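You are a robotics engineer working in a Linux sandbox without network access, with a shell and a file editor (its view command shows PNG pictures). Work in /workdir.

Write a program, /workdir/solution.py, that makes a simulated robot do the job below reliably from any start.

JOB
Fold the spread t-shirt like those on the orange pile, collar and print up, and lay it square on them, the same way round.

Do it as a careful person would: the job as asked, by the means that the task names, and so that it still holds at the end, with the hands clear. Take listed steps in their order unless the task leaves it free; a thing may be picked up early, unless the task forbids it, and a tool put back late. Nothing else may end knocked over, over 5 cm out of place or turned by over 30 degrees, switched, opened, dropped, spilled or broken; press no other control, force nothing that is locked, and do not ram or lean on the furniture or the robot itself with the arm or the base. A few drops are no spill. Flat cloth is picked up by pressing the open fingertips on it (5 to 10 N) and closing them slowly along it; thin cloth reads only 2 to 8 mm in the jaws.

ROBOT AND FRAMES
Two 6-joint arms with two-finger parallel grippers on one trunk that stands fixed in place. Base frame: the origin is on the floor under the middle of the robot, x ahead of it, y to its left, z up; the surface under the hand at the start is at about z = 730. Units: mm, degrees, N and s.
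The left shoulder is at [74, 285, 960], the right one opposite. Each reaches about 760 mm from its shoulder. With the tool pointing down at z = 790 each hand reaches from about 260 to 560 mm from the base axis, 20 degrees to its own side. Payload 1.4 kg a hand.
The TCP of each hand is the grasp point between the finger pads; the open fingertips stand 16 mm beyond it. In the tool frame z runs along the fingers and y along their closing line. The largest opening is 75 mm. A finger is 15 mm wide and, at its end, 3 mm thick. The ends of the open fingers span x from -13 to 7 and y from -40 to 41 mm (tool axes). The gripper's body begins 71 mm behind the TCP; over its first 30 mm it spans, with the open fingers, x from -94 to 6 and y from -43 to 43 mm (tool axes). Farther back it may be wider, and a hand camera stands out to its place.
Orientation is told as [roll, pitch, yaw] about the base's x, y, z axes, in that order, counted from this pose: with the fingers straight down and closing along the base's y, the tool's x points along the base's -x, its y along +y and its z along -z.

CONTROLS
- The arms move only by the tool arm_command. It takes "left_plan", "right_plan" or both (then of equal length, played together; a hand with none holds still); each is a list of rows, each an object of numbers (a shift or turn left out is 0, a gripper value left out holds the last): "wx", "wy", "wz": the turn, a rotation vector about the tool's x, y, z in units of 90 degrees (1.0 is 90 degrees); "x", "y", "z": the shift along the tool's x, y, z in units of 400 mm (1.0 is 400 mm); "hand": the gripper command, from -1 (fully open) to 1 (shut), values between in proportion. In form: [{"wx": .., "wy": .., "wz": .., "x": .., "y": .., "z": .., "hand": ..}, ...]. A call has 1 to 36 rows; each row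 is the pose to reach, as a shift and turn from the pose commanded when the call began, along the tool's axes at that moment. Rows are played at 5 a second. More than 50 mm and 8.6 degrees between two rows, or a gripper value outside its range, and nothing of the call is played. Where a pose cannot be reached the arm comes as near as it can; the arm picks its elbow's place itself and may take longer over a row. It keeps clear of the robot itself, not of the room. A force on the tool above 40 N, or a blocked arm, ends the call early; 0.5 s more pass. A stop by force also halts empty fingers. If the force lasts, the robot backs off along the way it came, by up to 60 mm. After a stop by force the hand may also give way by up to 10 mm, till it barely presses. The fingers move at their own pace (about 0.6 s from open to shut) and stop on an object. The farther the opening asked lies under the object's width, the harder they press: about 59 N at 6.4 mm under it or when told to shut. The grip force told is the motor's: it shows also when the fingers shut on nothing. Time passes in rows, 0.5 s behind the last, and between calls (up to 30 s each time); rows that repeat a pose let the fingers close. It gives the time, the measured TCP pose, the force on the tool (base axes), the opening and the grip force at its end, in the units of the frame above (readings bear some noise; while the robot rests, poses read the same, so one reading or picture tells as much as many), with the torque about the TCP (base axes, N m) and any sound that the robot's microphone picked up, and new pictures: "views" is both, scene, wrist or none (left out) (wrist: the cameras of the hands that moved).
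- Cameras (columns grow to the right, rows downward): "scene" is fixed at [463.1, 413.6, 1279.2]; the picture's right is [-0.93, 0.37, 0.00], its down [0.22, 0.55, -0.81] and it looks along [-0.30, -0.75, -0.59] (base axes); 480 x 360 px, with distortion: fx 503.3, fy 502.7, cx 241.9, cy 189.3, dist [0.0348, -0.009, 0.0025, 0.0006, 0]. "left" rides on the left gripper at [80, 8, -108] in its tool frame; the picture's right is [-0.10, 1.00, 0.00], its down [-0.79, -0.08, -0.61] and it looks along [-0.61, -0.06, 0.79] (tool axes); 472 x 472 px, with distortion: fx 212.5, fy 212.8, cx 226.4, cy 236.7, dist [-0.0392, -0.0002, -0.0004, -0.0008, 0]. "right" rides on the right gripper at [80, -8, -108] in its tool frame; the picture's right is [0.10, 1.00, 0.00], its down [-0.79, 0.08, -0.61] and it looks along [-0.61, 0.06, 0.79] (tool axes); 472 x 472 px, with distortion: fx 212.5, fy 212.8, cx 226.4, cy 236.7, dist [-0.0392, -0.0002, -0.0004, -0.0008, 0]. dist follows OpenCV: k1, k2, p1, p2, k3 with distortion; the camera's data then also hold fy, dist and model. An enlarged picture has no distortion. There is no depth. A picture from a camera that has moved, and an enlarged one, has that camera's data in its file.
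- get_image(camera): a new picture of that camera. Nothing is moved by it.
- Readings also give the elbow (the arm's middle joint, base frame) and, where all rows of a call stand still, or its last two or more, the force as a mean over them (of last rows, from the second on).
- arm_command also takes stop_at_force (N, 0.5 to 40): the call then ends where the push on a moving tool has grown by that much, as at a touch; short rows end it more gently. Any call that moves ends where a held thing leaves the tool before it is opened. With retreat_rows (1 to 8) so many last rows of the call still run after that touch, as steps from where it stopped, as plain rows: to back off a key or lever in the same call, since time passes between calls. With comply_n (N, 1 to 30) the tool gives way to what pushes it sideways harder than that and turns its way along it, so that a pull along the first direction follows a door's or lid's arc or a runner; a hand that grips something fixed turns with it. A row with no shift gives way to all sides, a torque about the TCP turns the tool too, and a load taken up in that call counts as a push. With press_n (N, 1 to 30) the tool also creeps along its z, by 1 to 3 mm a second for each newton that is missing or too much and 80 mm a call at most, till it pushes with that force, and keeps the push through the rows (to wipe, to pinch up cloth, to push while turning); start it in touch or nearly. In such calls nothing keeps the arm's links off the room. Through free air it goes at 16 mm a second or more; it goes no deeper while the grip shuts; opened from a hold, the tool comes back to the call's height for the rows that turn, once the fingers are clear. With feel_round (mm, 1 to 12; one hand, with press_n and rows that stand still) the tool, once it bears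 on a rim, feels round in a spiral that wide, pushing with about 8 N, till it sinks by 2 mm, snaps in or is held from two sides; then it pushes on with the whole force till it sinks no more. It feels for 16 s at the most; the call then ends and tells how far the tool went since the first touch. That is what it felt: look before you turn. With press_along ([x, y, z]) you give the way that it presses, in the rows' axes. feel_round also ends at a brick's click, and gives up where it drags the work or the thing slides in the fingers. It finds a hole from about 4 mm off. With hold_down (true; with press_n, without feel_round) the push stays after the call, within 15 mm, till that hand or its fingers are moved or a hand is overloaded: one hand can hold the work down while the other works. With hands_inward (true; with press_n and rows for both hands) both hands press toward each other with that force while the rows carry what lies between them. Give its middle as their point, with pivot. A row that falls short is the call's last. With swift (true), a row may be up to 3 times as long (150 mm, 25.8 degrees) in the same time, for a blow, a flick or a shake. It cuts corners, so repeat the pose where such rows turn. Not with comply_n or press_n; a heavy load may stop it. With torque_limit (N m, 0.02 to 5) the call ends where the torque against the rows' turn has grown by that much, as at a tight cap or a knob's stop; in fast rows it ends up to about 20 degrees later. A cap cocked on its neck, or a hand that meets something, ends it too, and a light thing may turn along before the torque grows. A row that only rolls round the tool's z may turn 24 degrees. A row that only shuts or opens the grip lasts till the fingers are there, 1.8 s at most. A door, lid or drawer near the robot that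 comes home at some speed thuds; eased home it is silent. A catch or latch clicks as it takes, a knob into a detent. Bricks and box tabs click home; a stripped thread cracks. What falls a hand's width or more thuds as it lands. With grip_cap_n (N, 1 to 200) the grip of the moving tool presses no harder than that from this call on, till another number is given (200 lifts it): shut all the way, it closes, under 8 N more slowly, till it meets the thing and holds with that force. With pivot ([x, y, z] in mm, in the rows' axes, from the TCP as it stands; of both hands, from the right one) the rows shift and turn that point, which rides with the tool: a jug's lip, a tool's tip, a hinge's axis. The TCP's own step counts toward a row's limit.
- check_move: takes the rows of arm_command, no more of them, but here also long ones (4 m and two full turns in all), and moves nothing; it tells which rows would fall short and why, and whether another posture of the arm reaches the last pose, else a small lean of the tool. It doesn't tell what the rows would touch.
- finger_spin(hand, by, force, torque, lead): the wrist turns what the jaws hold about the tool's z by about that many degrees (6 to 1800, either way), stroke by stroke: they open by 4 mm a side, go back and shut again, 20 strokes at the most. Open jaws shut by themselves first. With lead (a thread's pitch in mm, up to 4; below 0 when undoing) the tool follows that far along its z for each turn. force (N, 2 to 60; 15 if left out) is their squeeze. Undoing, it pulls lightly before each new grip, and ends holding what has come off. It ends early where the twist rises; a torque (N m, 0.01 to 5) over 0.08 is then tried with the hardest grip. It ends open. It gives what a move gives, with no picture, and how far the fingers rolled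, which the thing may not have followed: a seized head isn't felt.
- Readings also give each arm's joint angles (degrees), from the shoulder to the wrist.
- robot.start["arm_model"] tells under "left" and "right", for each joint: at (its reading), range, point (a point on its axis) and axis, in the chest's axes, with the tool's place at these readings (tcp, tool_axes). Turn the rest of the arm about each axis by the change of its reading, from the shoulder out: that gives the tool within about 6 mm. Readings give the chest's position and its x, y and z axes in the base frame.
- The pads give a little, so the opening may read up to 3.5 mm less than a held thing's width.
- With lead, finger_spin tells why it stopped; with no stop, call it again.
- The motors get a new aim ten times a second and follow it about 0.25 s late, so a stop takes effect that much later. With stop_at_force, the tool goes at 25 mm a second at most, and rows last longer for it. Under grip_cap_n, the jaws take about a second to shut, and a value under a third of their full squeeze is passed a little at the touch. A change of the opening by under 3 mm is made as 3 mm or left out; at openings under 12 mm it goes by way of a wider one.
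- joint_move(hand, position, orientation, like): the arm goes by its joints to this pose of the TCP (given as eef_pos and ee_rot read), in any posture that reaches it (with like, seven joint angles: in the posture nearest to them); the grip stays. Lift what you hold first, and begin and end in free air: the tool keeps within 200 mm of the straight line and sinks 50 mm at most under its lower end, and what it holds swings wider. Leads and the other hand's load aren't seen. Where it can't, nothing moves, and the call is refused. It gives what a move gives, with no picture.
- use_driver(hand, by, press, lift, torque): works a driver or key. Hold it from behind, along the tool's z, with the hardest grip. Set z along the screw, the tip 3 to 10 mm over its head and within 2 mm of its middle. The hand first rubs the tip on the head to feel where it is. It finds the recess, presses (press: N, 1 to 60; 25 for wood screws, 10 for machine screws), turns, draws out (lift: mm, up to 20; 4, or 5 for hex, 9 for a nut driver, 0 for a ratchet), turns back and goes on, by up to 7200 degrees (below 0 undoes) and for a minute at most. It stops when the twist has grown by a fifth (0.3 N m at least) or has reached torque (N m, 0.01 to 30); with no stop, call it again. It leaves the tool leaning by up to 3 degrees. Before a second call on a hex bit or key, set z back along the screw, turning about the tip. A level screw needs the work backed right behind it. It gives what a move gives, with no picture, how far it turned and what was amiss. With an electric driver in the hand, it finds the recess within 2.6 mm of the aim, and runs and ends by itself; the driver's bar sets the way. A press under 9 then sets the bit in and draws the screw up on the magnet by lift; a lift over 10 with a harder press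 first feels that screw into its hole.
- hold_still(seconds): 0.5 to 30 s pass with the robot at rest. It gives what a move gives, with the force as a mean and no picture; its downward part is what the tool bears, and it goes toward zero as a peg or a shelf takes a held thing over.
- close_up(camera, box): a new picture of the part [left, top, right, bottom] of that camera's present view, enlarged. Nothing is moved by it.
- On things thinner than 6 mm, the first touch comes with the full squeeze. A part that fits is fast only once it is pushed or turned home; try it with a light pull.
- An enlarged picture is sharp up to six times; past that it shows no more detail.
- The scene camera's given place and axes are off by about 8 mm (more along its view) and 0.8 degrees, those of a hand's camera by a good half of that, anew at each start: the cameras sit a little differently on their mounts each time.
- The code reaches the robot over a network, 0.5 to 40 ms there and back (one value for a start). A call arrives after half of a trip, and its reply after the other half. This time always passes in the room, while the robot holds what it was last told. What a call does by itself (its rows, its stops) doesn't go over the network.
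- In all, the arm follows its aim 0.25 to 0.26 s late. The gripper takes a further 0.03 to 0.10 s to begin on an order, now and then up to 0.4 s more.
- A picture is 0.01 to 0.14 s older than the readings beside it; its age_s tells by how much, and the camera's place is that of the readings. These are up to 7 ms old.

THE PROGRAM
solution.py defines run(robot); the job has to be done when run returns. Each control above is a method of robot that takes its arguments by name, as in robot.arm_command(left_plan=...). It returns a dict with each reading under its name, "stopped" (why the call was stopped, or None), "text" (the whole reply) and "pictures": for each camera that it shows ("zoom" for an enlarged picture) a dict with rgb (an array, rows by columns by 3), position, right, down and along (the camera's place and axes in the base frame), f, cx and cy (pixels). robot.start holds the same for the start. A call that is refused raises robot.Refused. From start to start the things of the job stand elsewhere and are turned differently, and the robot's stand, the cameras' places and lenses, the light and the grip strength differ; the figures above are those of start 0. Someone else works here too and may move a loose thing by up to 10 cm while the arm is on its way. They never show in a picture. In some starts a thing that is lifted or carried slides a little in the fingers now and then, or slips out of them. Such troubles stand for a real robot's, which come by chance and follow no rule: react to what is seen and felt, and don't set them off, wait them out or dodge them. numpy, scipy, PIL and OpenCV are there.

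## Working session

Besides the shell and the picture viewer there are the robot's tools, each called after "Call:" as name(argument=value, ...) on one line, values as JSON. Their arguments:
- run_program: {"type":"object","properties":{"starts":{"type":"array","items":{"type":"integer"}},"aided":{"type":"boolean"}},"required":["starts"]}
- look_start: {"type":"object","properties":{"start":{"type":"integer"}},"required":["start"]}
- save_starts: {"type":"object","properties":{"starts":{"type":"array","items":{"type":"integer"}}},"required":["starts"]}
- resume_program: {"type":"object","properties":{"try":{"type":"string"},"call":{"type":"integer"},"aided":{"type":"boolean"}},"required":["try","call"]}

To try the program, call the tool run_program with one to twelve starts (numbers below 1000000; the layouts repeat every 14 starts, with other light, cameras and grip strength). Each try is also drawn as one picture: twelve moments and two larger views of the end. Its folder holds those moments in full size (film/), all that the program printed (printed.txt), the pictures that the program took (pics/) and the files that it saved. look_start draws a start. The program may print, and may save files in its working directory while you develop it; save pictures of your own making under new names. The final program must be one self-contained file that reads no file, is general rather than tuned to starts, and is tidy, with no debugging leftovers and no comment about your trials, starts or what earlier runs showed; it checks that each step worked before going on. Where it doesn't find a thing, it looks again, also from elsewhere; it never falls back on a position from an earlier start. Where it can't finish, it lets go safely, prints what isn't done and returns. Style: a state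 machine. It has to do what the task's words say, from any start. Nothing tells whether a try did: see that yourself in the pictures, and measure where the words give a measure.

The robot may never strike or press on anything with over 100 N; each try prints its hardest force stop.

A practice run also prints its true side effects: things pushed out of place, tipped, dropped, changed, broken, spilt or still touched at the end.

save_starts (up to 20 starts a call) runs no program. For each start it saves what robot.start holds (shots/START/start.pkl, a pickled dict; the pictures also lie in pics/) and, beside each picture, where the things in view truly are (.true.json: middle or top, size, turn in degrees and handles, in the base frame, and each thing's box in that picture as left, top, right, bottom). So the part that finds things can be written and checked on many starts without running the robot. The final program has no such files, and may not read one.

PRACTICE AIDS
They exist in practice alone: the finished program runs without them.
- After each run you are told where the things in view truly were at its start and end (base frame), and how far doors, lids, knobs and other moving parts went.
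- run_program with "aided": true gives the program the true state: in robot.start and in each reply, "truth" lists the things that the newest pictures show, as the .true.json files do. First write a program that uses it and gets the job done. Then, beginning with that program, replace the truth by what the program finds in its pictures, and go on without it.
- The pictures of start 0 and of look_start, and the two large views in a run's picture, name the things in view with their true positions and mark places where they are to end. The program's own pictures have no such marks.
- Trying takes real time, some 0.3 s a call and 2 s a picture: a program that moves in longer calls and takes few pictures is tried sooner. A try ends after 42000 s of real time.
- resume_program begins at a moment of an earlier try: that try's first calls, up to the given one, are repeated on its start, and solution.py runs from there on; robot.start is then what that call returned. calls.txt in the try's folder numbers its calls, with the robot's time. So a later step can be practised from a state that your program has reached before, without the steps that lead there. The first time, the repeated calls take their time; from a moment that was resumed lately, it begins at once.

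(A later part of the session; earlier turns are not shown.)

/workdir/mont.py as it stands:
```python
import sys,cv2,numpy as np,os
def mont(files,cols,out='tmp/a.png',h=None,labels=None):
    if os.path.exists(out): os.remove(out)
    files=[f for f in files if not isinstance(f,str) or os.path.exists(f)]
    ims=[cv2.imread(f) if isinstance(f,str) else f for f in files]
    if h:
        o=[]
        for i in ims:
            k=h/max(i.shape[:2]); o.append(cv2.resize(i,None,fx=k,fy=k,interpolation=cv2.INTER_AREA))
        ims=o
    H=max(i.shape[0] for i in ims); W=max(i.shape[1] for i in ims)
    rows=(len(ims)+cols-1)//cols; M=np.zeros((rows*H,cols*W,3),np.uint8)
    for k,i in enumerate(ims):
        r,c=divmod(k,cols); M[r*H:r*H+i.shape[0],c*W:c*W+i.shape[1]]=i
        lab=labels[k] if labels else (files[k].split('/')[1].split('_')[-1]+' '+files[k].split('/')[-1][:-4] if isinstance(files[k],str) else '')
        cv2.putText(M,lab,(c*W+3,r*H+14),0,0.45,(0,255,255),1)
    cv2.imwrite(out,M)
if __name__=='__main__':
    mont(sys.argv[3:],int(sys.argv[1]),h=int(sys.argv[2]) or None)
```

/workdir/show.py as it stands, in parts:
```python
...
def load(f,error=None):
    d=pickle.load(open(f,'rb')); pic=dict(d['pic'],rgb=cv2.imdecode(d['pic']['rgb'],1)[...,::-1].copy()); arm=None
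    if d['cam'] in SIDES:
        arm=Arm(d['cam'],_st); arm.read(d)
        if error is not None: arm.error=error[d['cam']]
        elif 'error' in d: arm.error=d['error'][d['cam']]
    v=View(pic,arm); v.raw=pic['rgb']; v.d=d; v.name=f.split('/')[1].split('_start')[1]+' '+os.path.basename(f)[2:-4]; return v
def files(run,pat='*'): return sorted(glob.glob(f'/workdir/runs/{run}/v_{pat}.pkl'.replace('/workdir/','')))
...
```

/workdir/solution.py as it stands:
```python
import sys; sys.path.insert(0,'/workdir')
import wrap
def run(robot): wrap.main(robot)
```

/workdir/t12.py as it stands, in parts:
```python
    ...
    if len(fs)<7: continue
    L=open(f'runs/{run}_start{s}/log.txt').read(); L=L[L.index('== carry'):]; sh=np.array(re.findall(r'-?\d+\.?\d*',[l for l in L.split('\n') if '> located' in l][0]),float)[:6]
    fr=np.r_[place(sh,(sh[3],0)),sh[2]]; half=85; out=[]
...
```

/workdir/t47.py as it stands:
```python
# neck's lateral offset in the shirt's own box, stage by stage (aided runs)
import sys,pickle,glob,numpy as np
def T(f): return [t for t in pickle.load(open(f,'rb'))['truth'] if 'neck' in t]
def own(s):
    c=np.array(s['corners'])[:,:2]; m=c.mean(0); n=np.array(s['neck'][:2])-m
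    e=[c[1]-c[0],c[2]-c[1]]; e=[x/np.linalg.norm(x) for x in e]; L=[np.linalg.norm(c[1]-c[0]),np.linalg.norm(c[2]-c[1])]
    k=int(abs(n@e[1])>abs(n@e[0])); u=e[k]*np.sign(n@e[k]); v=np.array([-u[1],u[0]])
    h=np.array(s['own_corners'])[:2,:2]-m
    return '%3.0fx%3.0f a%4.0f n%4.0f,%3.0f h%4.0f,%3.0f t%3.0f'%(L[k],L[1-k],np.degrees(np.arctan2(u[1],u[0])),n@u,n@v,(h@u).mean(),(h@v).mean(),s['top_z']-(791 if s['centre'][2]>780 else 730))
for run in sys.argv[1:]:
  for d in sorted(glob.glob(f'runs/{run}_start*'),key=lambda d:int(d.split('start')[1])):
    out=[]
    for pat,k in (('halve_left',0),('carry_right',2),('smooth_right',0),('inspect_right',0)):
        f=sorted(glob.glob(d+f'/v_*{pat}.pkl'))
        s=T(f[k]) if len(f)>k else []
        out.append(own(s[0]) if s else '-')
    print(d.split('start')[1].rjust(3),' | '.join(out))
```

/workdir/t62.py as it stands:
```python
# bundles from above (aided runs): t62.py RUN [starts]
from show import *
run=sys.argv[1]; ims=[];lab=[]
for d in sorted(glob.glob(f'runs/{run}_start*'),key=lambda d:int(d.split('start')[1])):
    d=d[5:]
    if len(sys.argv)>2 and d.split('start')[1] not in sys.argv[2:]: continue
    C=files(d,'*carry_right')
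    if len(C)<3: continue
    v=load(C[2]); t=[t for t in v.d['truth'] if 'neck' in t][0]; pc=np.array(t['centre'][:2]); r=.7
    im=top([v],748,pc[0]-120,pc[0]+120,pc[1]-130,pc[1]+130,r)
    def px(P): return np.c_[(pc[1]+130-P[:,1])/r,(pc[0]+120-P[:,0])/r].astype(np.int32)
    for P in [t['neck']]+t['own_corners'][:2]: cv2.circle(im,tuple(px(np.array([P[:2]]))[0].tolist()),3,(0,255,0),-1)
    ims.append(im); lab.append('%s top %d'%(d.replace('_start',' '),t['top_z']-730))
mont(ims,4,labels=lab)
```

```bash
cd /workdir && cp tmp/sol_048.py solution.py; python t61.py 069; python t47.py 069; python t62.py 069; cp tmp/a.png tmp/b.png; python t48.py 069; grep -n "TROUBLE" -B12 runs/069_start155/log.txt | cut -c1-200
```

```text
069_start148 grips u 34 38 v  50 -65 op 3.2 4.2 hemfit [495.  98.  95.] -true [15.  0.] tips-hem [-56. -41.  72. -48.] drag [0. 0. 1. 1.] rel [-5.  2. -1.  1.] neck-hem [14. -6.]
069_start149 grips u 39 39 v  65 -64 op 2.9 3.2 hemfit [444. 101.  93.] -true [-8. 15.] tips-hem [-75. -40.  75. -52.] drag [ 1. 10.  1.  5.] rel [-1.  1.  0.  2.] neck-hem [-10.  -4.]
069_start150 grips u 38 42 v  72 -64 op 3.0 3.9 hemfit [494. 100.  82.] -true [-1.  2.] tips-hem [-77. -26.  68. -66.] drag [ 8. -1.  0.  1.] rel [ 0.  2. -1.  2.] neck-hem [-0. -6.]
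069_start151 grips u 48 35 v  59 -52 op 1.9 2.2 hemfit [503.  97.  88.] -true [2. 6.] tips-hem [-58. -43.  73. -52.] drag [ 6. -4. -5.  0.] rel [-2.  2. -2.  0.] neck-hem [14.  3.]
069_start152 grips u 32 38 v  51 -64 op 2.6 2.9 hemfit [498. 103.  91.] -true [ 3. -3.] tips-hem [-61. -35.  65. -55.] drag [2. 0. 1. 0.] rel [3. 1. 1. 1.] neck-hem [  2. -12.]
069_start153 grips u 37 40 v  62 -65 op 3.8 3.8 hemfit [491.  95.  97.] -true [ 5. 15.] tips-hem [-64. -44.  79. -43.] drag [ 3. -1.  0.  0.] rel [-1.  2. -2.  1.] neck-hem [4. 9.]
069_start154 grips u 34 39 v  55 -67 op 2.9 2.6 hemfit [486.  98.  94.] -true [ 24. -10.] tips-hem [-58. -40.  77. -50.] drag [5. 2. 1. 1.] rel [ 0.  0. -4.  4.] neck-hem [ 30. -33.]
069_start155 grips u 55 38 v  32 -67 op 3.5 2.4 hemfit [465.  96.  90.] -true [25. -0.] tips-hem [-47. -46.  72. -48.] drag [5. 0. 0. 0.] rel [-1.  1.  0.  2.] neck-hem [18. 12.]
069_start156 grips u 39 36 v  56 -52 op 2.4 3.0 hemfit [497.  99.  98.] -true [-12.   3.] tips-hem [-60. -46.  71. -45.] drag [1. 1. 1. 3.] rel [-14.  10. -16.  17.] neck-hem [-6.  6.]
069_start157 grips u 32 35 v  59 -58 op 2.5 3.0 hemfit [486. 105. 100.] -true [9. 3.] tips-hem [-60. -46.  76. -44.] drag [-1. -1.  0.  1.] rel [-9.  4. -5.  6.] neck-hem [ 8. -4.]
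069_start158 grips u 37 35 v  46 -59 op 2.7 2.7 hemfit [483. 102.  92.] -true [-8. -7.] tips-hem [-58. -41.  61. -53.] drag [ 3. -3.  0.  1.] rel [1. 2. 2. 3.] neck-hem [-8.  8.]
069_start159 grips u 36 37 v  50 -63 op 2.8 2.6 hemfit [487. 108.  91.] -true [10. -3.] tips-hem [-62. -37.  66. -53.] drag [ 0. -3.  1.  2.] rel [2. 3. 0. 1.] neck-hem [-10.   8.]
148 375x151 a -88 n 191,  3 h-182,-11 t 27 | 175x168 a  95 n  76, -5 h  84,  9 t 43 | 188x170 a  -1 n  64,  6 h  91,  9 t 42 | 189x171 a  -1 n  64,  8 h  93,  8 t 35
149 374x157 a -94 n 191,  1 h-178, -3 t 31 | 169x178 a  91 n  76,  9 h  80, -1 t 41 | 195x156 a  -6 n  56, 15 h  86,  4 t 46 | 197x157 a  -6 n  56, 16 h  86,  4 t 37
150 372x162 a -95 n 193,  5 h-180, -5 t 25 | 173x167 a  85 n  79,  0 h  86,  0 t 44 | 183x166 a   2 n  61, -5 h  91,  1 t 48 | 184x168 a   2 n  61, -3 h  92,  2 t 37
151 378x163 a -92 n 191, 15 h-182, -9 t 30 | 168x179 a  88 n  85, -2 h  81, 12 t 43 | 179x170 a   3 n  76,-12 h  86,  6 t 41 | 179x172 a   3 n  72, -9 h  86,  5 t 35
152 370x157 a -89 n 194, -1 h-182, -6 t 24 | 162x169 a  90 n  69,  2 h  81,  3 t 39 | 193x172 a  -4 n  67, -5 h  91, -2 t 37 | 194x172 a  -4 n  68,  2 h  91, -1 t 35
153 375x158 a -87 n 194,  4 h-179, -8 t 27 | 168x179 a  98 n  86,  3 h  78,  8 t 40 | 176x167 a   1 n  74,  1 h  85,  4 t 39 | 178x169 a   1 n  75,  3 h  85,  4 t 33
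154 376x158 a -86 n 195,  6 h-181,-10 t 29 | 169x179 a  99 n  42,-18 h  80,  7 t 56 | 180x175 a  -4 n  80, -2 h  88, 11 t 36 | 181x176 a  -4 n  78, -1 h  88, 11 t 33
155 374x159 a -91 n 193,  5 h-179,-10 t 28 | 170x173 a  93 n  91, -8 h  80, 10 t 40 | 186x171 a  -3 n  67,-12 h  88,  7 t 44 | 184x170 a  -3 n  65, -9 h  87,  9 t 36
156 378x140 a -88 n 191, 11 h-185, -2 t 25 | 177x160 a 108 n  91, -5 h  83,-10 t 50 | 171x171 a   4 n  83, -5 h  86, -4 t 48 | 171x170 a   5 n  82, -5 h  86, -6 t 38
157 369x160 a -86 n 194, -0 h-183, -7 t 22 | 163x177 a 102 n  80, 10 h  85, 17 t 48 | 175x167 a   2 n  76, -5 h  87,  6 t 40 | 175x166 a   3 n  74,  5 h  87,  7 t 37
158 371x126 a -93 n 186,  0 h-191,-13 t 29 | 157x166 a  93 n  88, 11 h  80,  3 t 39 | 167x180 a  -8 n  94, 17 h  86,  4 t 37 | 170x181 a  -8 n  93, 18 h  87,  4 t 33
159 368x137 a -89 n 187,-10 h-185,-11 t 26 | 171x178 a  96 n  86,  8 h  78, -1 t 38 | 184x167 a  -4 n  77,  5 h  82,  3 t 35 | 185x168 a  -5 n  74,  9 h  82,  5 t 34
103-  #102 t105.3 r607 l tip[440,-56,741] err[-9,-13,6] told[-6,25,-39] F[-6,1,10] op 3.0/59 
104-  #104 t107.4 r633 l tip[436,-49,749] err[-4,6,-6] told[5,-8,12] F[3,-2,-2] op 3.0/58 
105-      T mid [469  87 737] top 766 neck [463 -71 756] hem [428 279 501 279] slv [415 -14 500  -3]
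106-  #105 t110.5 r673 r tip[555,-98,810] err[-5,1,-11] told[2,3,-3] F[-3,-2,0] op 75.1/0 
107-      T mid [470  86 737] top 769 neck [467 -72 759] hem [428 280 500 279] slv [416 -16 501  -4]
108-  > tracked right [-12.    1.2   0.3] 0.0
109-  #107 t111.8 r688 r tip[545,-97,776] err[-3,-1,-7] told[0,0,-6] F[-3,-1,1] op 48.1/0 
110-  #108 t112.6 r697 r tip[548,-96,764] err[-1,0,4] told[-3,-1,-17] F[0,0,2] op 48.1/0 
111-  #109 t113.3 r705 r tip[549,-96,750] err[0,1,3] told[-4,-2,-16] F[1,0,1] op 48.1/0 
112-  #110 t114.6 r723 r tip[548,-96,737] err[-1,1,1] told[-19,-9,-37] F[1,0,8] op 47.8/0 
113-      T mid [470  86 737] top 769 neck [470 -76 750] hem [428 280 500 279] slv [416 -16 501  -4]
114-  > pressed 0.22
115:  > TROUBLE the shirt has been moved
--
142-      T mid [469  86 737] top 756 neck [462 -84 745] hem [428 280 501 279] slv [414 -13 499  -5]
143-  #137 t140.5 r848 l tip[428,-46,741] err[-8,-10,6] told[-3,18,-32] F[-7,3,8] op 3.8/59 
144-  #139 t142.6 r878 l tip[425,-40,749] err[-3,6,-5] told[4,-8,12] F[3,-1,-2] op 3.5/59 
145-      T mid [462  87 737] top 779 neck [459 -72 753] hem [427 282 500 279] slv [406 -13 490  -4]
146-  #140 t145.9 r918 r tip[545,-93,812] err[-5,1,-9] told[1,3,-4] F[-3,-2,1] op 75.1/0 
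147-      T mid [461  83 737] top 783 neck [464 -75 754] hem [419 276 493 276] slv [409 -18 492  -7]
148-  > tracked right [-12.1   4.3   0.8] 0.0
149-  #142 t147.3 r934 r tip[536,-86,782] err[-1,1,-1] told[2,1,-7] F[-7,-3,1] op 48.1/0 
150-  #143 t148.0 r942 r tip[536,-87,764] err[-1,0,4] told[-2,-2,-17] F[1,0,1] op 48.1/0 
151-  #144 t148.7 r950 r tip[537,-87,750] err[0,0,3] told[-3,-2,-16] F[0,1,2] op 48.1/0 
152-  #145 t150.0 r965 r tip[536,-87,738] err[-1,0,3] told[-17,-9,-37] F[-4,-2,9] op 48.1/0 
153-  > pressed 0.35
154:  > TROUBLE the shirt has been moved
```

View /workdir/tmp/b.png

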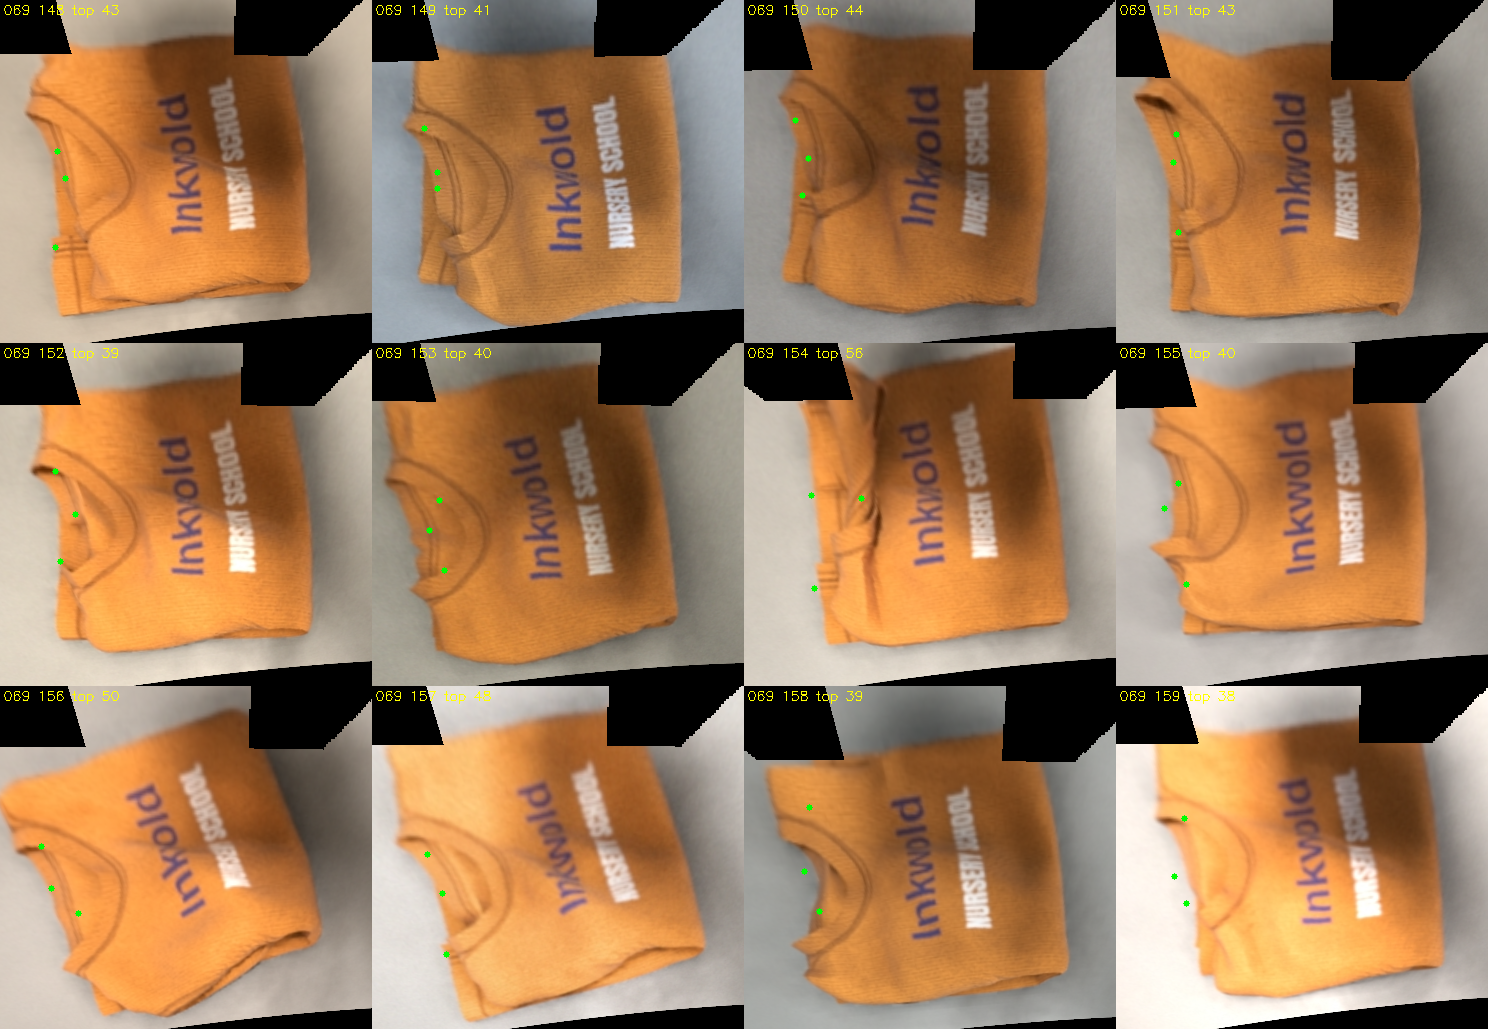

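View /workdir/tmp/a.png

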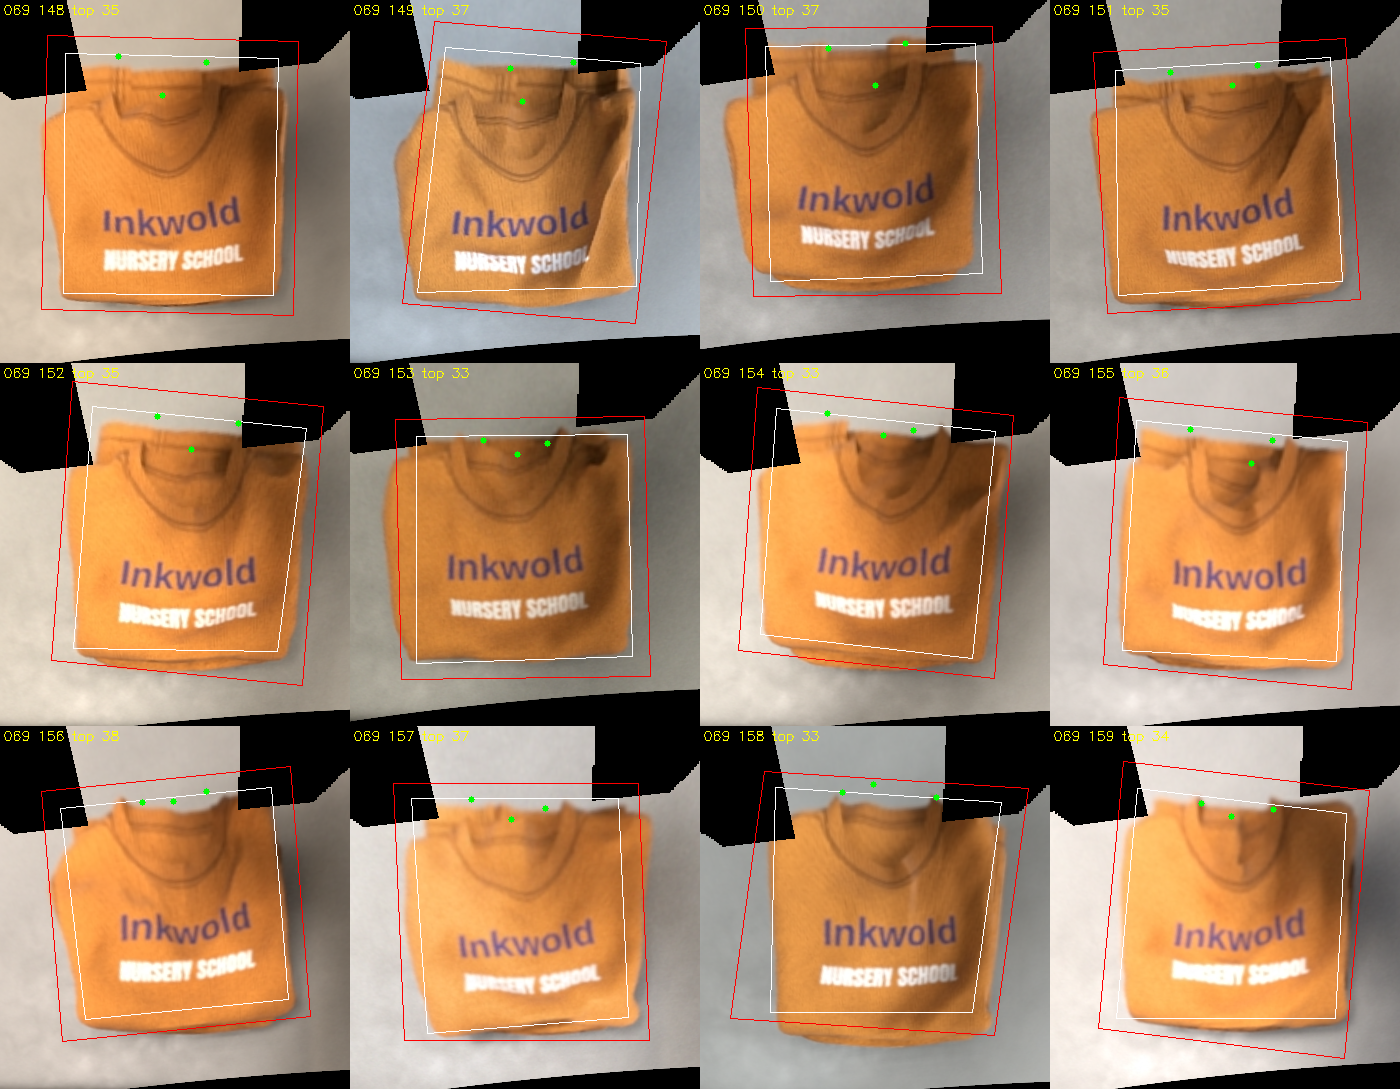

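```bash
cd /workdir && for d in runs/06[789]_start*; do echo -n "${d#runs/} "; awk '/== side/{s=1} /== halve/{s=2} /== carry/{s=3} /> located/&&s==1{print} /> located/&&s==2{print}' $d/log.txt | head -2 | sed 's/  > located//; s/\] .*/]/' | tr -s ' ' | tr '\n' ' '; echo; done; cat > t63.py <<'EOF'
from show import *
d=sys.argv[1]; F=files(d,'*halve_right'); ims=[];lab=[]
for f in F[:12]:
    v=load(f); ims.append(v.raw[...,::-1]); lab.append(v.name)
mont(ims,4,h=360,labels=lab)
EOF
python t63.py 069_start155; grep -n "grips\|tracked\|overhang\|pressed\|==\|again" runs/069_start155/log.txt | sed -n 14,60p
```

```text
067_start160  [ 497.1 -106.5 91.2 83.4 99. ]  [ 502.7 -109.6 93.9 86.4 94.4 78.6 85. ] 
067_start161  [ 496.8 -108.7 91.6 89.4 98.7]  [ 487.7 -105.6 92.4 86.8 99. 86.7 73.9] 
067_start162  [ 488.6 -107. 89. 91.6 76.2]  [ 514.3 -110.1 93.8 89.6 73.7 82.6 96. ] 
067_start163  [ 485.4 -107.9 85.8 90.2 80.6]  [ 471.3 -103.9 85.3 89.5 81.8 79.6 89.1] 
067_start164  [ 474.3 -107. 84.8 76.2 87.7]  [ 502.7 -109.4 91. 83.1 82.9 100.4 82.1] 
067_start165  [ 491.2 -104.5 87. 87.2 85.4]  [475.1 -99.4 85.7 90.6 81.8 81.4 79.9] 
067_start166  [ 508.3 -115.1 91.8 82.6 81.5]  [ 507.8 -118.8 93. 81.7 83. 83.6 85.1] 
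067_start167  [ 491. -106.7 87.8 90.9 86.5]  [ 477.5 -103.9 88.5 92.2 87.5 74. 76.1] 
067_start168  [ 491.5 -110.5 88.3 89.6 90.7]  [ 500.5 -113.5 93.1 93.5 92.9 67.9 73.9] 
067_start169  [ 505. -110.8 91.5 81.4 89.8]  [ 494.8 -108.4 92.3 84.5 94.9 83.8 80.1] 
067_start170  [ 511.1 -116.9 91.9 84. 76.8]  [ 495.5 -121.3 91.7 82.6 80.8 71.9 88.1] 
067_start171  [ 509.5 -110.3 92.2 74.1 88. ]  [ 504.1 -111.7 93.6 74.9 91.8 89. 82.8] 
068_start160  [ 491.2 -105.8 88. 87.8 84.4]  [ 484. -103. 88.6 89.8 83.4 77.2 93. ] 
068_start161  [ 497.4 -106.7 89.9 84.4 91.7]  [ 486.6 -106.7 89.7 83.8 86.6 86.2 93.3] 
068_start162  [ 485. -106. 87.9 94.9 77.8]  [ 506.5 -110.8 92.4 93.8 72.1 83.2 96.6] 
068_start163  [ 487.1 -109.7 86.4 88.6 89.7]  [ 473.1 -103.5 86.5 90.2 91.8 79.1 77.2] 
068_start164  [ 480.9 -106.1 85.9 75.5 87.9]  [ 505.4 -107.7 92.6 84.6 85.4 97.2 82.9] 
068_start165  [ 491.1 -104.2 87.4 87.5 93.9]  [ 491.6 -106.1 90. 89.8 89.7 79.1 83.1] 
068_start166  [ 507.9 -115.1 91.9 83.3 84.1]  [ 494.7 -119.4 89.4 80.2 84.5 83.1 88.9] 
068_start167  [ 492. -109.2 87.9 89.6 90.8]  [ 513.4 -110.9 93.5 91.5 88.1 72.3 83. ] 
068_start168  [ 500.8 -109.8 90.4 82.1 86.6]  [ 519.5 -112.4 96.6 86. 91.9 71.5 81.7] 
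068_start169  [ 511. -111.4 92.2 81.7 93.8]  [ 501. -111.5 92.2 82.1 95.7 83.1 80.9] 
068_start170  [ 518.5 -110.9 93.7 82.9 87.4]  [ 537.8 -115.8 98.7 81.3 83.9 72.4 83.2] 
068_start171  [ 515.2 -113. 93.4 75.3 83.2]  [ 511.5 -114.6 95.1 76.2 85.4 91.5 84.6] 
069_start148  [ 486.2 -107. 88.5 85.5 82.7]  [ 498.9 -107.8 91.8 89.7 83.3 73.3 90.8] 
069_start149  [ 488.1 -105.9 86.6 90.7 82.6]  [ 479. -100.6 86.6 90.4 76.7 82.4 80.9] 
069_start150  [ 482.1 -108.8 85.7 81.6 83.6]  [ 475. -102. 86.4 88.5 79. 93.6 84. ] 
069_start151  [ 500.2 -113.2 89.7 78.4 81.7]  [ 494.7 -111.1 89.3 78.6 78.1 95. 94. ] 
069_start152  [ 493.3 -110.6 89.2 90.6 81.9]  [ 487.9 -113.7 90.4 90.5 83.1 72. 92.6] 
069_start153  [ 492.3 -109.5 87.8 85.1 89.6]  [ 521.9 -112.7 94.3 90. 84.8 81.8 85.3] 
069_start154  [ 491.7 -108.1 89.5 85.6 81.8]  [ 510.9 -120.4 93.1 87.9 80. 78.8 97. ] 
069_start155  [ 487. -114.8 88.9 83.4 81.4]  [ 481.8 -114.5 88.5 84.5 77.9 85.4 96. ] 
069_start156  [ 513.8 -117. 92.9 79.2 97.8]  [ 517. -120.6 96.6 78.5 99.3 74.7 72.5] 
069_start157  [ 497.9 -106.2 91.4 81.8 88. ]  [ 513.6 -111.3 93.9 85. 83.2 78.8 98.3] 
069_start158  [ 495.3 -104.5 91.3 84.2 99.5]  [ 475.9 -105.4 89.4 84.1 95.7 68.8 90.2] 
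069_start159  [ 498.8 -108. 90.1 87.5 84.6]  [ 487.5 -108.3 90.6 89.2 91. 72.8 85.7] 
72:== halve after call 76
77:  > tracked left [-3.1  0.7 -1.8] 1.0
82:  > pressed 1.0
83:  > overhang left 23
87:  > again left
93:  > tracked left [-0.   6.8  0.5] 0.97
99:  > pressed 1.0
100:  > overhang left 30
108:  > tracked right [-12.    1.2   0.3] 0.0
114:  > pressed 0.22
116:== recover after call 111
128:== halve after call 122
133:  > tracked left [-6.4 10.3 -0.9] 0.92
139:  > pressed 1.0
140:  > overhang left 26
148:  > tracked right [-12.1   4.3   0.8] 0.0
153:  > pressed 0.35
155:== recover after call 146
167:== halve after call 157
172:  > tracked left [-7.1  6.  -1.3] 0.93
177:  > pressed 1.0
178:  > overhang left 31
186:  > tracked right [-11.4   3.4   0.7] 0.15
191:  > pressed 0.41
192:  > overhang right 24
196:  > grips [54.7 32.3] [-6.5  7.4] [ 38.2 -66.8] [-11.6   4.4]
208:== carry after call 193
216:  > tracked right [ 1.9 -0.2 -0.2] 0.99
230:== lay after call 215
236:== smooth after call 221
276:== inspect after call 257
```

View /workdir/tmp/a.png

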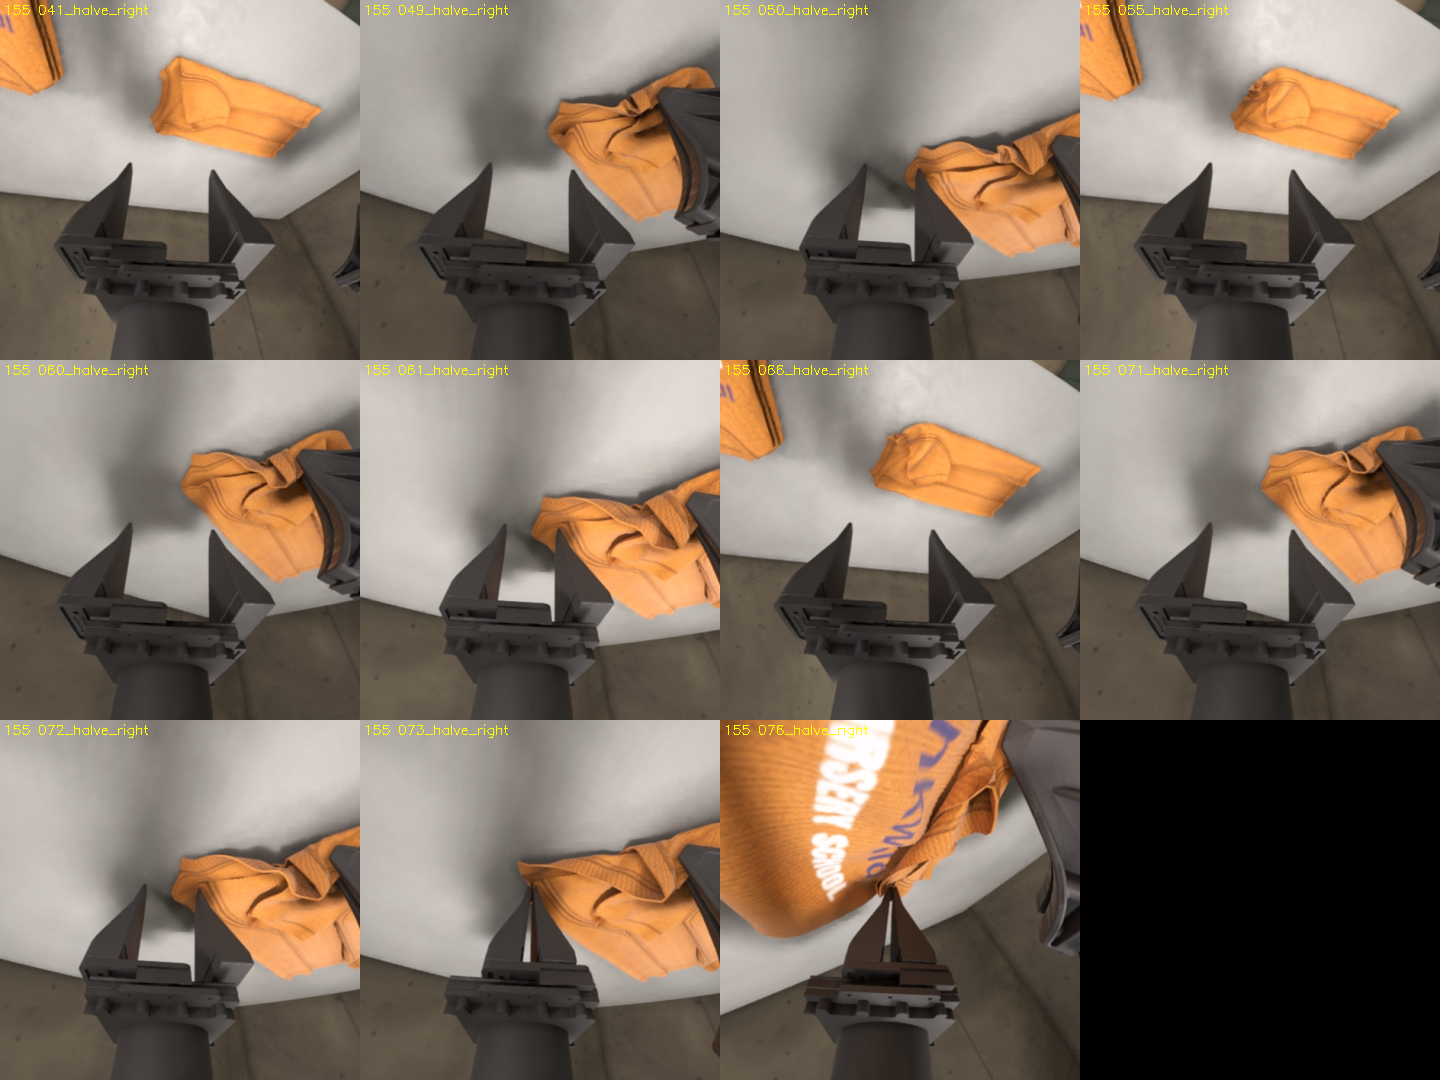

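```bash
cd /workdir && for s in 069_start150 068_start164 069_start156 068_start170 069_start153 069_start149; do echo == $s; awk '/== side/,/== halve/' runs/$s/log.txt | grep -v "^  #.*op 75.0/0 *$" | cut -c1-190 | sed 's/err\[[^]]*\] told\[[^]]*\] //g' | tail -19; done
```

```text
== 069_start150
  > tracked right [-1.   0.8  0.7] 1.0
  #60 t67.5 r378 l tip[349,276,778] F[1,0,2] op 48.0/0 | r tip[271,26,779] F[1,0,2] op 47.4/0 
  #61 t68.2 r379 l tip[350,276,756] F[-1,-1,1] op 48.0/0 | r tip[273,30,758] F[0,1,1] op 47.4/0 
  #62 t69.0 r379 l tip[356,276,744] F[0,0,1] op 48.0/0 | r tip[274,30,745] F[0,0,2] op 47.4/0 
  #63 t70.2 r387 l tip[355,276,730] F[0,0,5] op 48.0/0 | r tip[275,30,736] F[-1,0,8] op 47.4/0 
  #64 t70.9 r395 l tip[355,276,730] F[-1,0,7] op 48.0/0 | r tip[275,30,736] F[0,1,9] op 47.4/0 
  > pressed 1.0
  > overhang left 27
  > overhang right 30
  #67 t73.2 r422 l tip[366,275,729] F[-4,-1,9] op 3.6/8 | r tip[287,22,736] F[-2,2,12] op 3.3/25 
      T mid [461  90 735] top 751 neck [475 -88 732] hem [376 296 525 287] slv [429 -11 267  11]
  #68 t74.0 r430 l tip[366,275,729] F[-3,0,8] op 3.6/9 | r tip[287,22,736] F[-1,2,11] op 3.3/24 
  #71 t77.5 r464 l tip[433,268,746] F[-4,0,0] op 3.6/8 | r tip[477,7,750] F[0,0,0] op 3.3/23 
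      T mid [483  89 738] top 762 neck [475 -88 732] hem [445 289 526 287] slv [429 -11 479 -15]
  #75 t83.2 r520 l tip[437,267,746] F[-3,-1,0] op 36.6/0 | r tip[482,9,748] F[1,1,2] op 36.3/0 
      T mid [482  88 737] top 765 neck [474 -88 732] hem [453 284 526 287] slv [428 -11 476 -21]
  #76 t85.3 r538 l tip[457,267,855] F[3,1,-1] op 36.6/0 | r tip[496,4,847] F[0,-1,-2] op 36.3/0 
      T mid [484  88 737] top 755 neck [475 -88 732] hem [466 283 526 287] slv [429 -11 501 -25]
== halve after call 76
== 068_start164
  #60 t77.2 r442 l tip[354,277,777] F[1,0,0] op 47.8/0 | r tip[273,32,779] F[0,1,3] op 47.8/0 
  #61 t77.9 r442 l tip[353,277,757] F[0,-1,2] op 47.8/0 | r tip[274,32,758] F[0,1,2] op 47.8/0 
  #62 t78.7 r444 l tip[355,276,744] F[0,0,1] op 47.8/0 | r tip[276,34,746] F[0,-1,1] op 47.8/0 
  #63 t79.8 r454 l tip[349,276,729] F[-1,-1,3] op 47.8/0 | r tip[276,34,740] F[-2,0,10] op 47.5/0 
  #64 t80.6 r461 l tip[349,276,728] F[-1,0,5] op 47.8/0 | r tip[276,34,740] F[-2,-2,10] op 47.5/0 
  #65 t81.4 r467 l tip[348,276,728] F[0,0,7] op 47.8/0 | r tip[276,34,740] F[-2,-1,10] op 47.5/0 
  > pressed 1.0
  > overhang left 22
  > overhang right 27
  #68 t83.7 r493 l tip[359,275,727] F[-4,0,10] op 2.5/14 | r tip[289,25,740] F[-4,0,10] op 2.2/55 
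      T mid [458  93 735] top 751 neck [473 -83 732] hem [367 290 518 287] slv [425  -8 269   5]
  #69 t84.4 r501 l tip[359,275,727] F[-4,1,11] op 2.5/14 | r tip[289,25,740] F[-5,0,9] op 2.2/55 
  #72 t87.6 r529 l tip[438,270,746] F[-4,1,1] op 2.5/14 | r tip[471,11,750] F[-5,-3,2] op 2.2/55 
      T mid [479  93 738] top 765 neck [471 -82 732] hem [446 286 519 287] slv [425  -6 484 -13]
  #76 t93.7 r590 l tip[441,269,746] F[-3,0,1] op 35.5/0 | r tip[472,12,750] F[1,1,0] op 36.2/0 
      T mid [476  91 737] top 764 neck [465 -84 732] hem [460 287 519 286] slv [420  -8 473 -18]
  #77 t95.7 r607 l tip[465,269,856] F[2,0,0] op 35.5/0 | r tip[495,10,852] F[0,0,-2] op 36.2/0 
      T mid [495  84 737] top 760 neck [506 -91 732] hem [456 276 514 283] slv [452 -22 509 -22]
== halve after call 77
== 069_start156
  #71 t74.5 r401 l tip[361,240,783] F[-1,0,-2] op 48.0/0 
  #72 t75.2 r406 l tip[349,241,760] F[1,0,-1] op 48.0/0 
  #73 t75.9 r411 l tip[351,241,746] F[0,0,1] op 48.0/0 
  #74 t77.1 r420 l tip[343,242,727] F[0,0,2] op 48.0/0 
  #75 t77.8 r426 l tip[343,243,726] F[-1,0,5] op 48.0/0 
  #76 t78.5 r432 l tip[343,243,725] F[-1,0,8] op 48.0/0 
  > pressed 1.0
  > overhang again left 32
  > overhang right 35
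  #78 t80.7 r455 l tip[356,243,725] F[-4,0,9] op 3.6/11 | r tip[296,-6,732] F[-4,-3,9] op 4.5/9 
      T mid [459  80 735] top 752 neck [493 -96 732] hem [349 267 513 285] slv [428  -8 286 -34]
  #79 t81.4 r463 l tip[356,243,725] F[-4,-1,9] op 3.6/11 | r tip[296,-6,732] F[-4,-2,8] op 4.5/9 
  #82 t84.8 r494 l tip[436,251,745] F[-4,-1,1] op 3.6/11 | r tip[495,-3,749] F[-1,0,0] op 4.2/8 
      T mid [486  83 739] top 768 neck [490 -94 732] hem [430 278 514 285] slv [428  -5 517 -34]
  #86 t85.8 r504 l tip[441,251,746] F[-4,0,0] op 35.7/0 | r tip[500,-1,747] F[0,1,1] op 36.3/0 
      T mid [486  83 738] top 766 neck [491 -94 732] hem [450 274 514 285] slv [427  -5 510 -36]
  #87 t88.0 r520 l tip[460,253,858] F[3,-1,-1] op 35.7/0 | r tip[518,-3,854] F[-1,-1,-2] op 36.3/0 
      T mid [496  79 737] top 755 neck [510 -99 732] hem [458 270 511 284] slv [441 -15 554 -24]
== halve after call 87
== 068_start170
  > tracked left [ 1.5  0.  -0.3] 1.0
  > tracked right [-6.7  5.1  0.2] 1.0
  #61 t63.4 r291 l tip[348,250,777] F[0,-1,0] op 47.8/0 | r tip[286,4,778] F[0,-1,1] op 47.8/0 
  #62 t64.2 r291 l tip[345,250,754] F[-1,-1,0] op 47.8/0 | r tip[286,3,757] F[0,-1,1] op 47.8/0 
  #63 t64.9 r292 l tip[346,250,742] F[0,0,2] op 47.8/0 | r tip[287,5,746] F[1,0,2] op 47.8/0 
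  #64 t66.0 r297 l tip[347,250,732] F[-1,0,8] op 47.6/0 | r tip[284,2,730] F[0,1,7] op 47.8/0 
  > pressed 1.0
  > overhang left 24
  > overhang right 32
  #67 t68.3 r318 l tip[361,250,732] F[-4,0,9] op 2.6/54 | r tip[296,-7,729] F[-4,-2,7] op 2.4/54 
      T mid [463  81 735] top 751 neck [499 -94 732] hem [358 271 496 273] slv [432 -15 293 -23]
  #68 t69.0 r325 l tip[361,250,732] F[-4,-1,8] op 2.6/54 | r tip[296,-7,729] F[-3,-3,8] op 2.4/54 
  #71 t72.3 r358 l tip[425,252,747] F[-3,-1,1] op 2.6/54 | r tip[496,-3,741] F[-6,-4,-1] op 2.2/54 
      T mid [489  83 738] top 777 neck [499 -94 732] hem [417 271 496 273] slv [433 -14 507 -22]
  #75 t77.9 r408 l tip[428,252,747] F[-4,0,1] op 35.5/0 | r tip[502,0,742] F[-2,-1,1] op 36.2/0 
      T mid [489  82 738] top 774 neck [498 -95 732] hem [430 275 496 273] slv [432 -15 501 -28]
  #76 t79.8 r426 l tip[449,256,855] F[0,0,-1] op 35.5/0 | r tip[528,6,856] F[6,4,1] op 36.2/0 
      T mid [507  79 737] top 761 neck [536 -97 732] hem [440 267 493 270] slv [460 -26 568   3]
== halve after call 76
== 069_start153
  #59 t63.5 r312 l tip[353,270,777] F[0,-1,1] op 48.1/0 | r tip[277,29,777] F[0,-1,1] op 47.7/0 
  #60 t64.3 r313 l tip[348,269,755] F[0,0,1] op 48.1/0 | r tip[278,29,759] F[1,0,2] op 47.7/0 
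  #61 t65.1 r314 l tip[351,268,742] F[1,0,2] op 48.1/0 | r tip[277,29,745] F[0,-1,0] op 47.7/0 
  #62 t66.2 r323 l tip[349,269,730] F[0,0,5] op 48.1/0 | r tip[278,30,735] F[0,2,8] op 47.7/0 
  #63 t67.0 r330 l tip[349,269,729] F[0,0,7] op 48.1/0 | r tip[278,30,735] F[1,0,8] op 47.7/0 
  #64 t67.7 r337 l tip[349,269,729] F[1,0,9] op 48.1/0 | r tip[278,30,735] F[0,0,8] op 47.7/0 
  > pressed 1.0
  > overhang left 24
  > overhang right 33
  #67 t70.0 r367 l tip[361,268,729] F[-4,0,9] op 2.7/12 | r tip[289,21,735] F[-3,2,11] op 4.8/12 
      T mid [462  79 734] top 749 neck [478 -99 732] hem [371 282 518 268] slv [432 -21 267  -6]
  #68 t70.7 r377 l tip[361,268,729] F[-4,0,9] op 2.7/13 | r tip[289,21,735] F[-2,1,10] op 4.8/11 
  #71 t74.5 r419 l tip[444,263,748] F[-3,0,1] op 2.7/11 | r tip[493,6,748] F[-2,-2,2] op 4.2/8 
      T mid [487  78 737] top 763 neck [478 -99 732] hem [453 278 519 268] slv [432 -21 515 -25]
  #75 t75.5 r432 l tip[445,262,747] F[-4,0,1] op 35.5/0 | r tip[494,7,748] F[-4,-3,2] op 36.1/0 
      T mid [487  77 737] top 767 neck [477 -99 732] hem [463 277 519 268] slv [431 -21 489 -25]
  #76 t77.5 r450 l tip[468,262,854] F[2,0,-1] op 35.5/0 | r tip[512,6,848] F[0,0,0] op 36.1/0 
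      T mid [505  71 737] top 757 neck [ 517 -106  732] hem [461 266 514 265] slv [462 -34 554 -17]
== halve after call 76
== 069_start149
  #60 t67.0 r356 l tip[358,274,777] F[0,-1,1] op 47.5/0 | r tip[276,36,778] F[1,1,2] op 47.9/0 
  #61 t67.8 r357 l tip[354,274,756] F[0,-1,0] op 47.5/0 | r tip[275,35,758] F[1,0,0] op 47.9/0 
  #62 t68.5 r357 l tip[356,274,743] F[0,-1,1] op 47.5/0 | r tip[276,37,745] F[0,0,1] op 47.9/0 
  #63 t69.6 r363 l tip[350,274,727] F[1,-2,3] op 47.5/0 | r tip[275,35,731] F[0,1,7] op 47.9/0 
  #64 t70.3 r371 l tip[350,275,726] F[1,-1,4] op 47.5/0 | r tip[275,35,731] F[1,2,8] op 47.9/0 
  #65 t71.0 r378 l tip[350,275,726] F[0,0,7] op 47.5/0 | r tip[275,35,731] F[1,2,8] op 47.9/0 
  > pressed 1.0
  > overhang left 23
  > overhang right 31
  #68 t73.3 r403 l tip[359,274,725] F[-3,0,8] op 3.2/8 | r tip[285,26,731] F[-1,3,12] op 2.9/22 
      T mid [463  91 735] top 752 neck [479 -86 732] hem [379 293 522 284] slv [433 -11 279   7]
  #69 t74.0 r411 l tip[359,274,725] F[-3,-1,9] op 3.2/8 | r tip[285,26,731] F[-1,3,10] op 2.9/22 
  #72 t77.8 r450 l tip[434,269,745] F[-4,0,1] op 3.2/7 | r tip[489,9,746] F[-4,-2,0] op 2.9/22 
      T mid [489  90 738] top 766 neck [478 -86 732] hem [443 288 523 284] slv [433 -10 499 -15]
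  #76 t79.6 r468 l tip[437,269,746] F[-4,1,1] op 36.0/0 | r tip[490,11,746] F[0,0,0] op 35.6/0 
      T mid [489  90 738] top 768 neck [478 -86 732] hem [457 287 524 284] slv [433 -10 502 -12]
  #77 t81.5 r483 l tip[458,268,855] F[2,-1,-1] op 36.0/0 | r tip[513,10,851] F[1,0,-1] op 35.6/0 
      T mid [491  91 737] top 761 neck [478 -86 732] hem [482 281 524 284] slv [433 -10 533   2]
== halve after call 77
```

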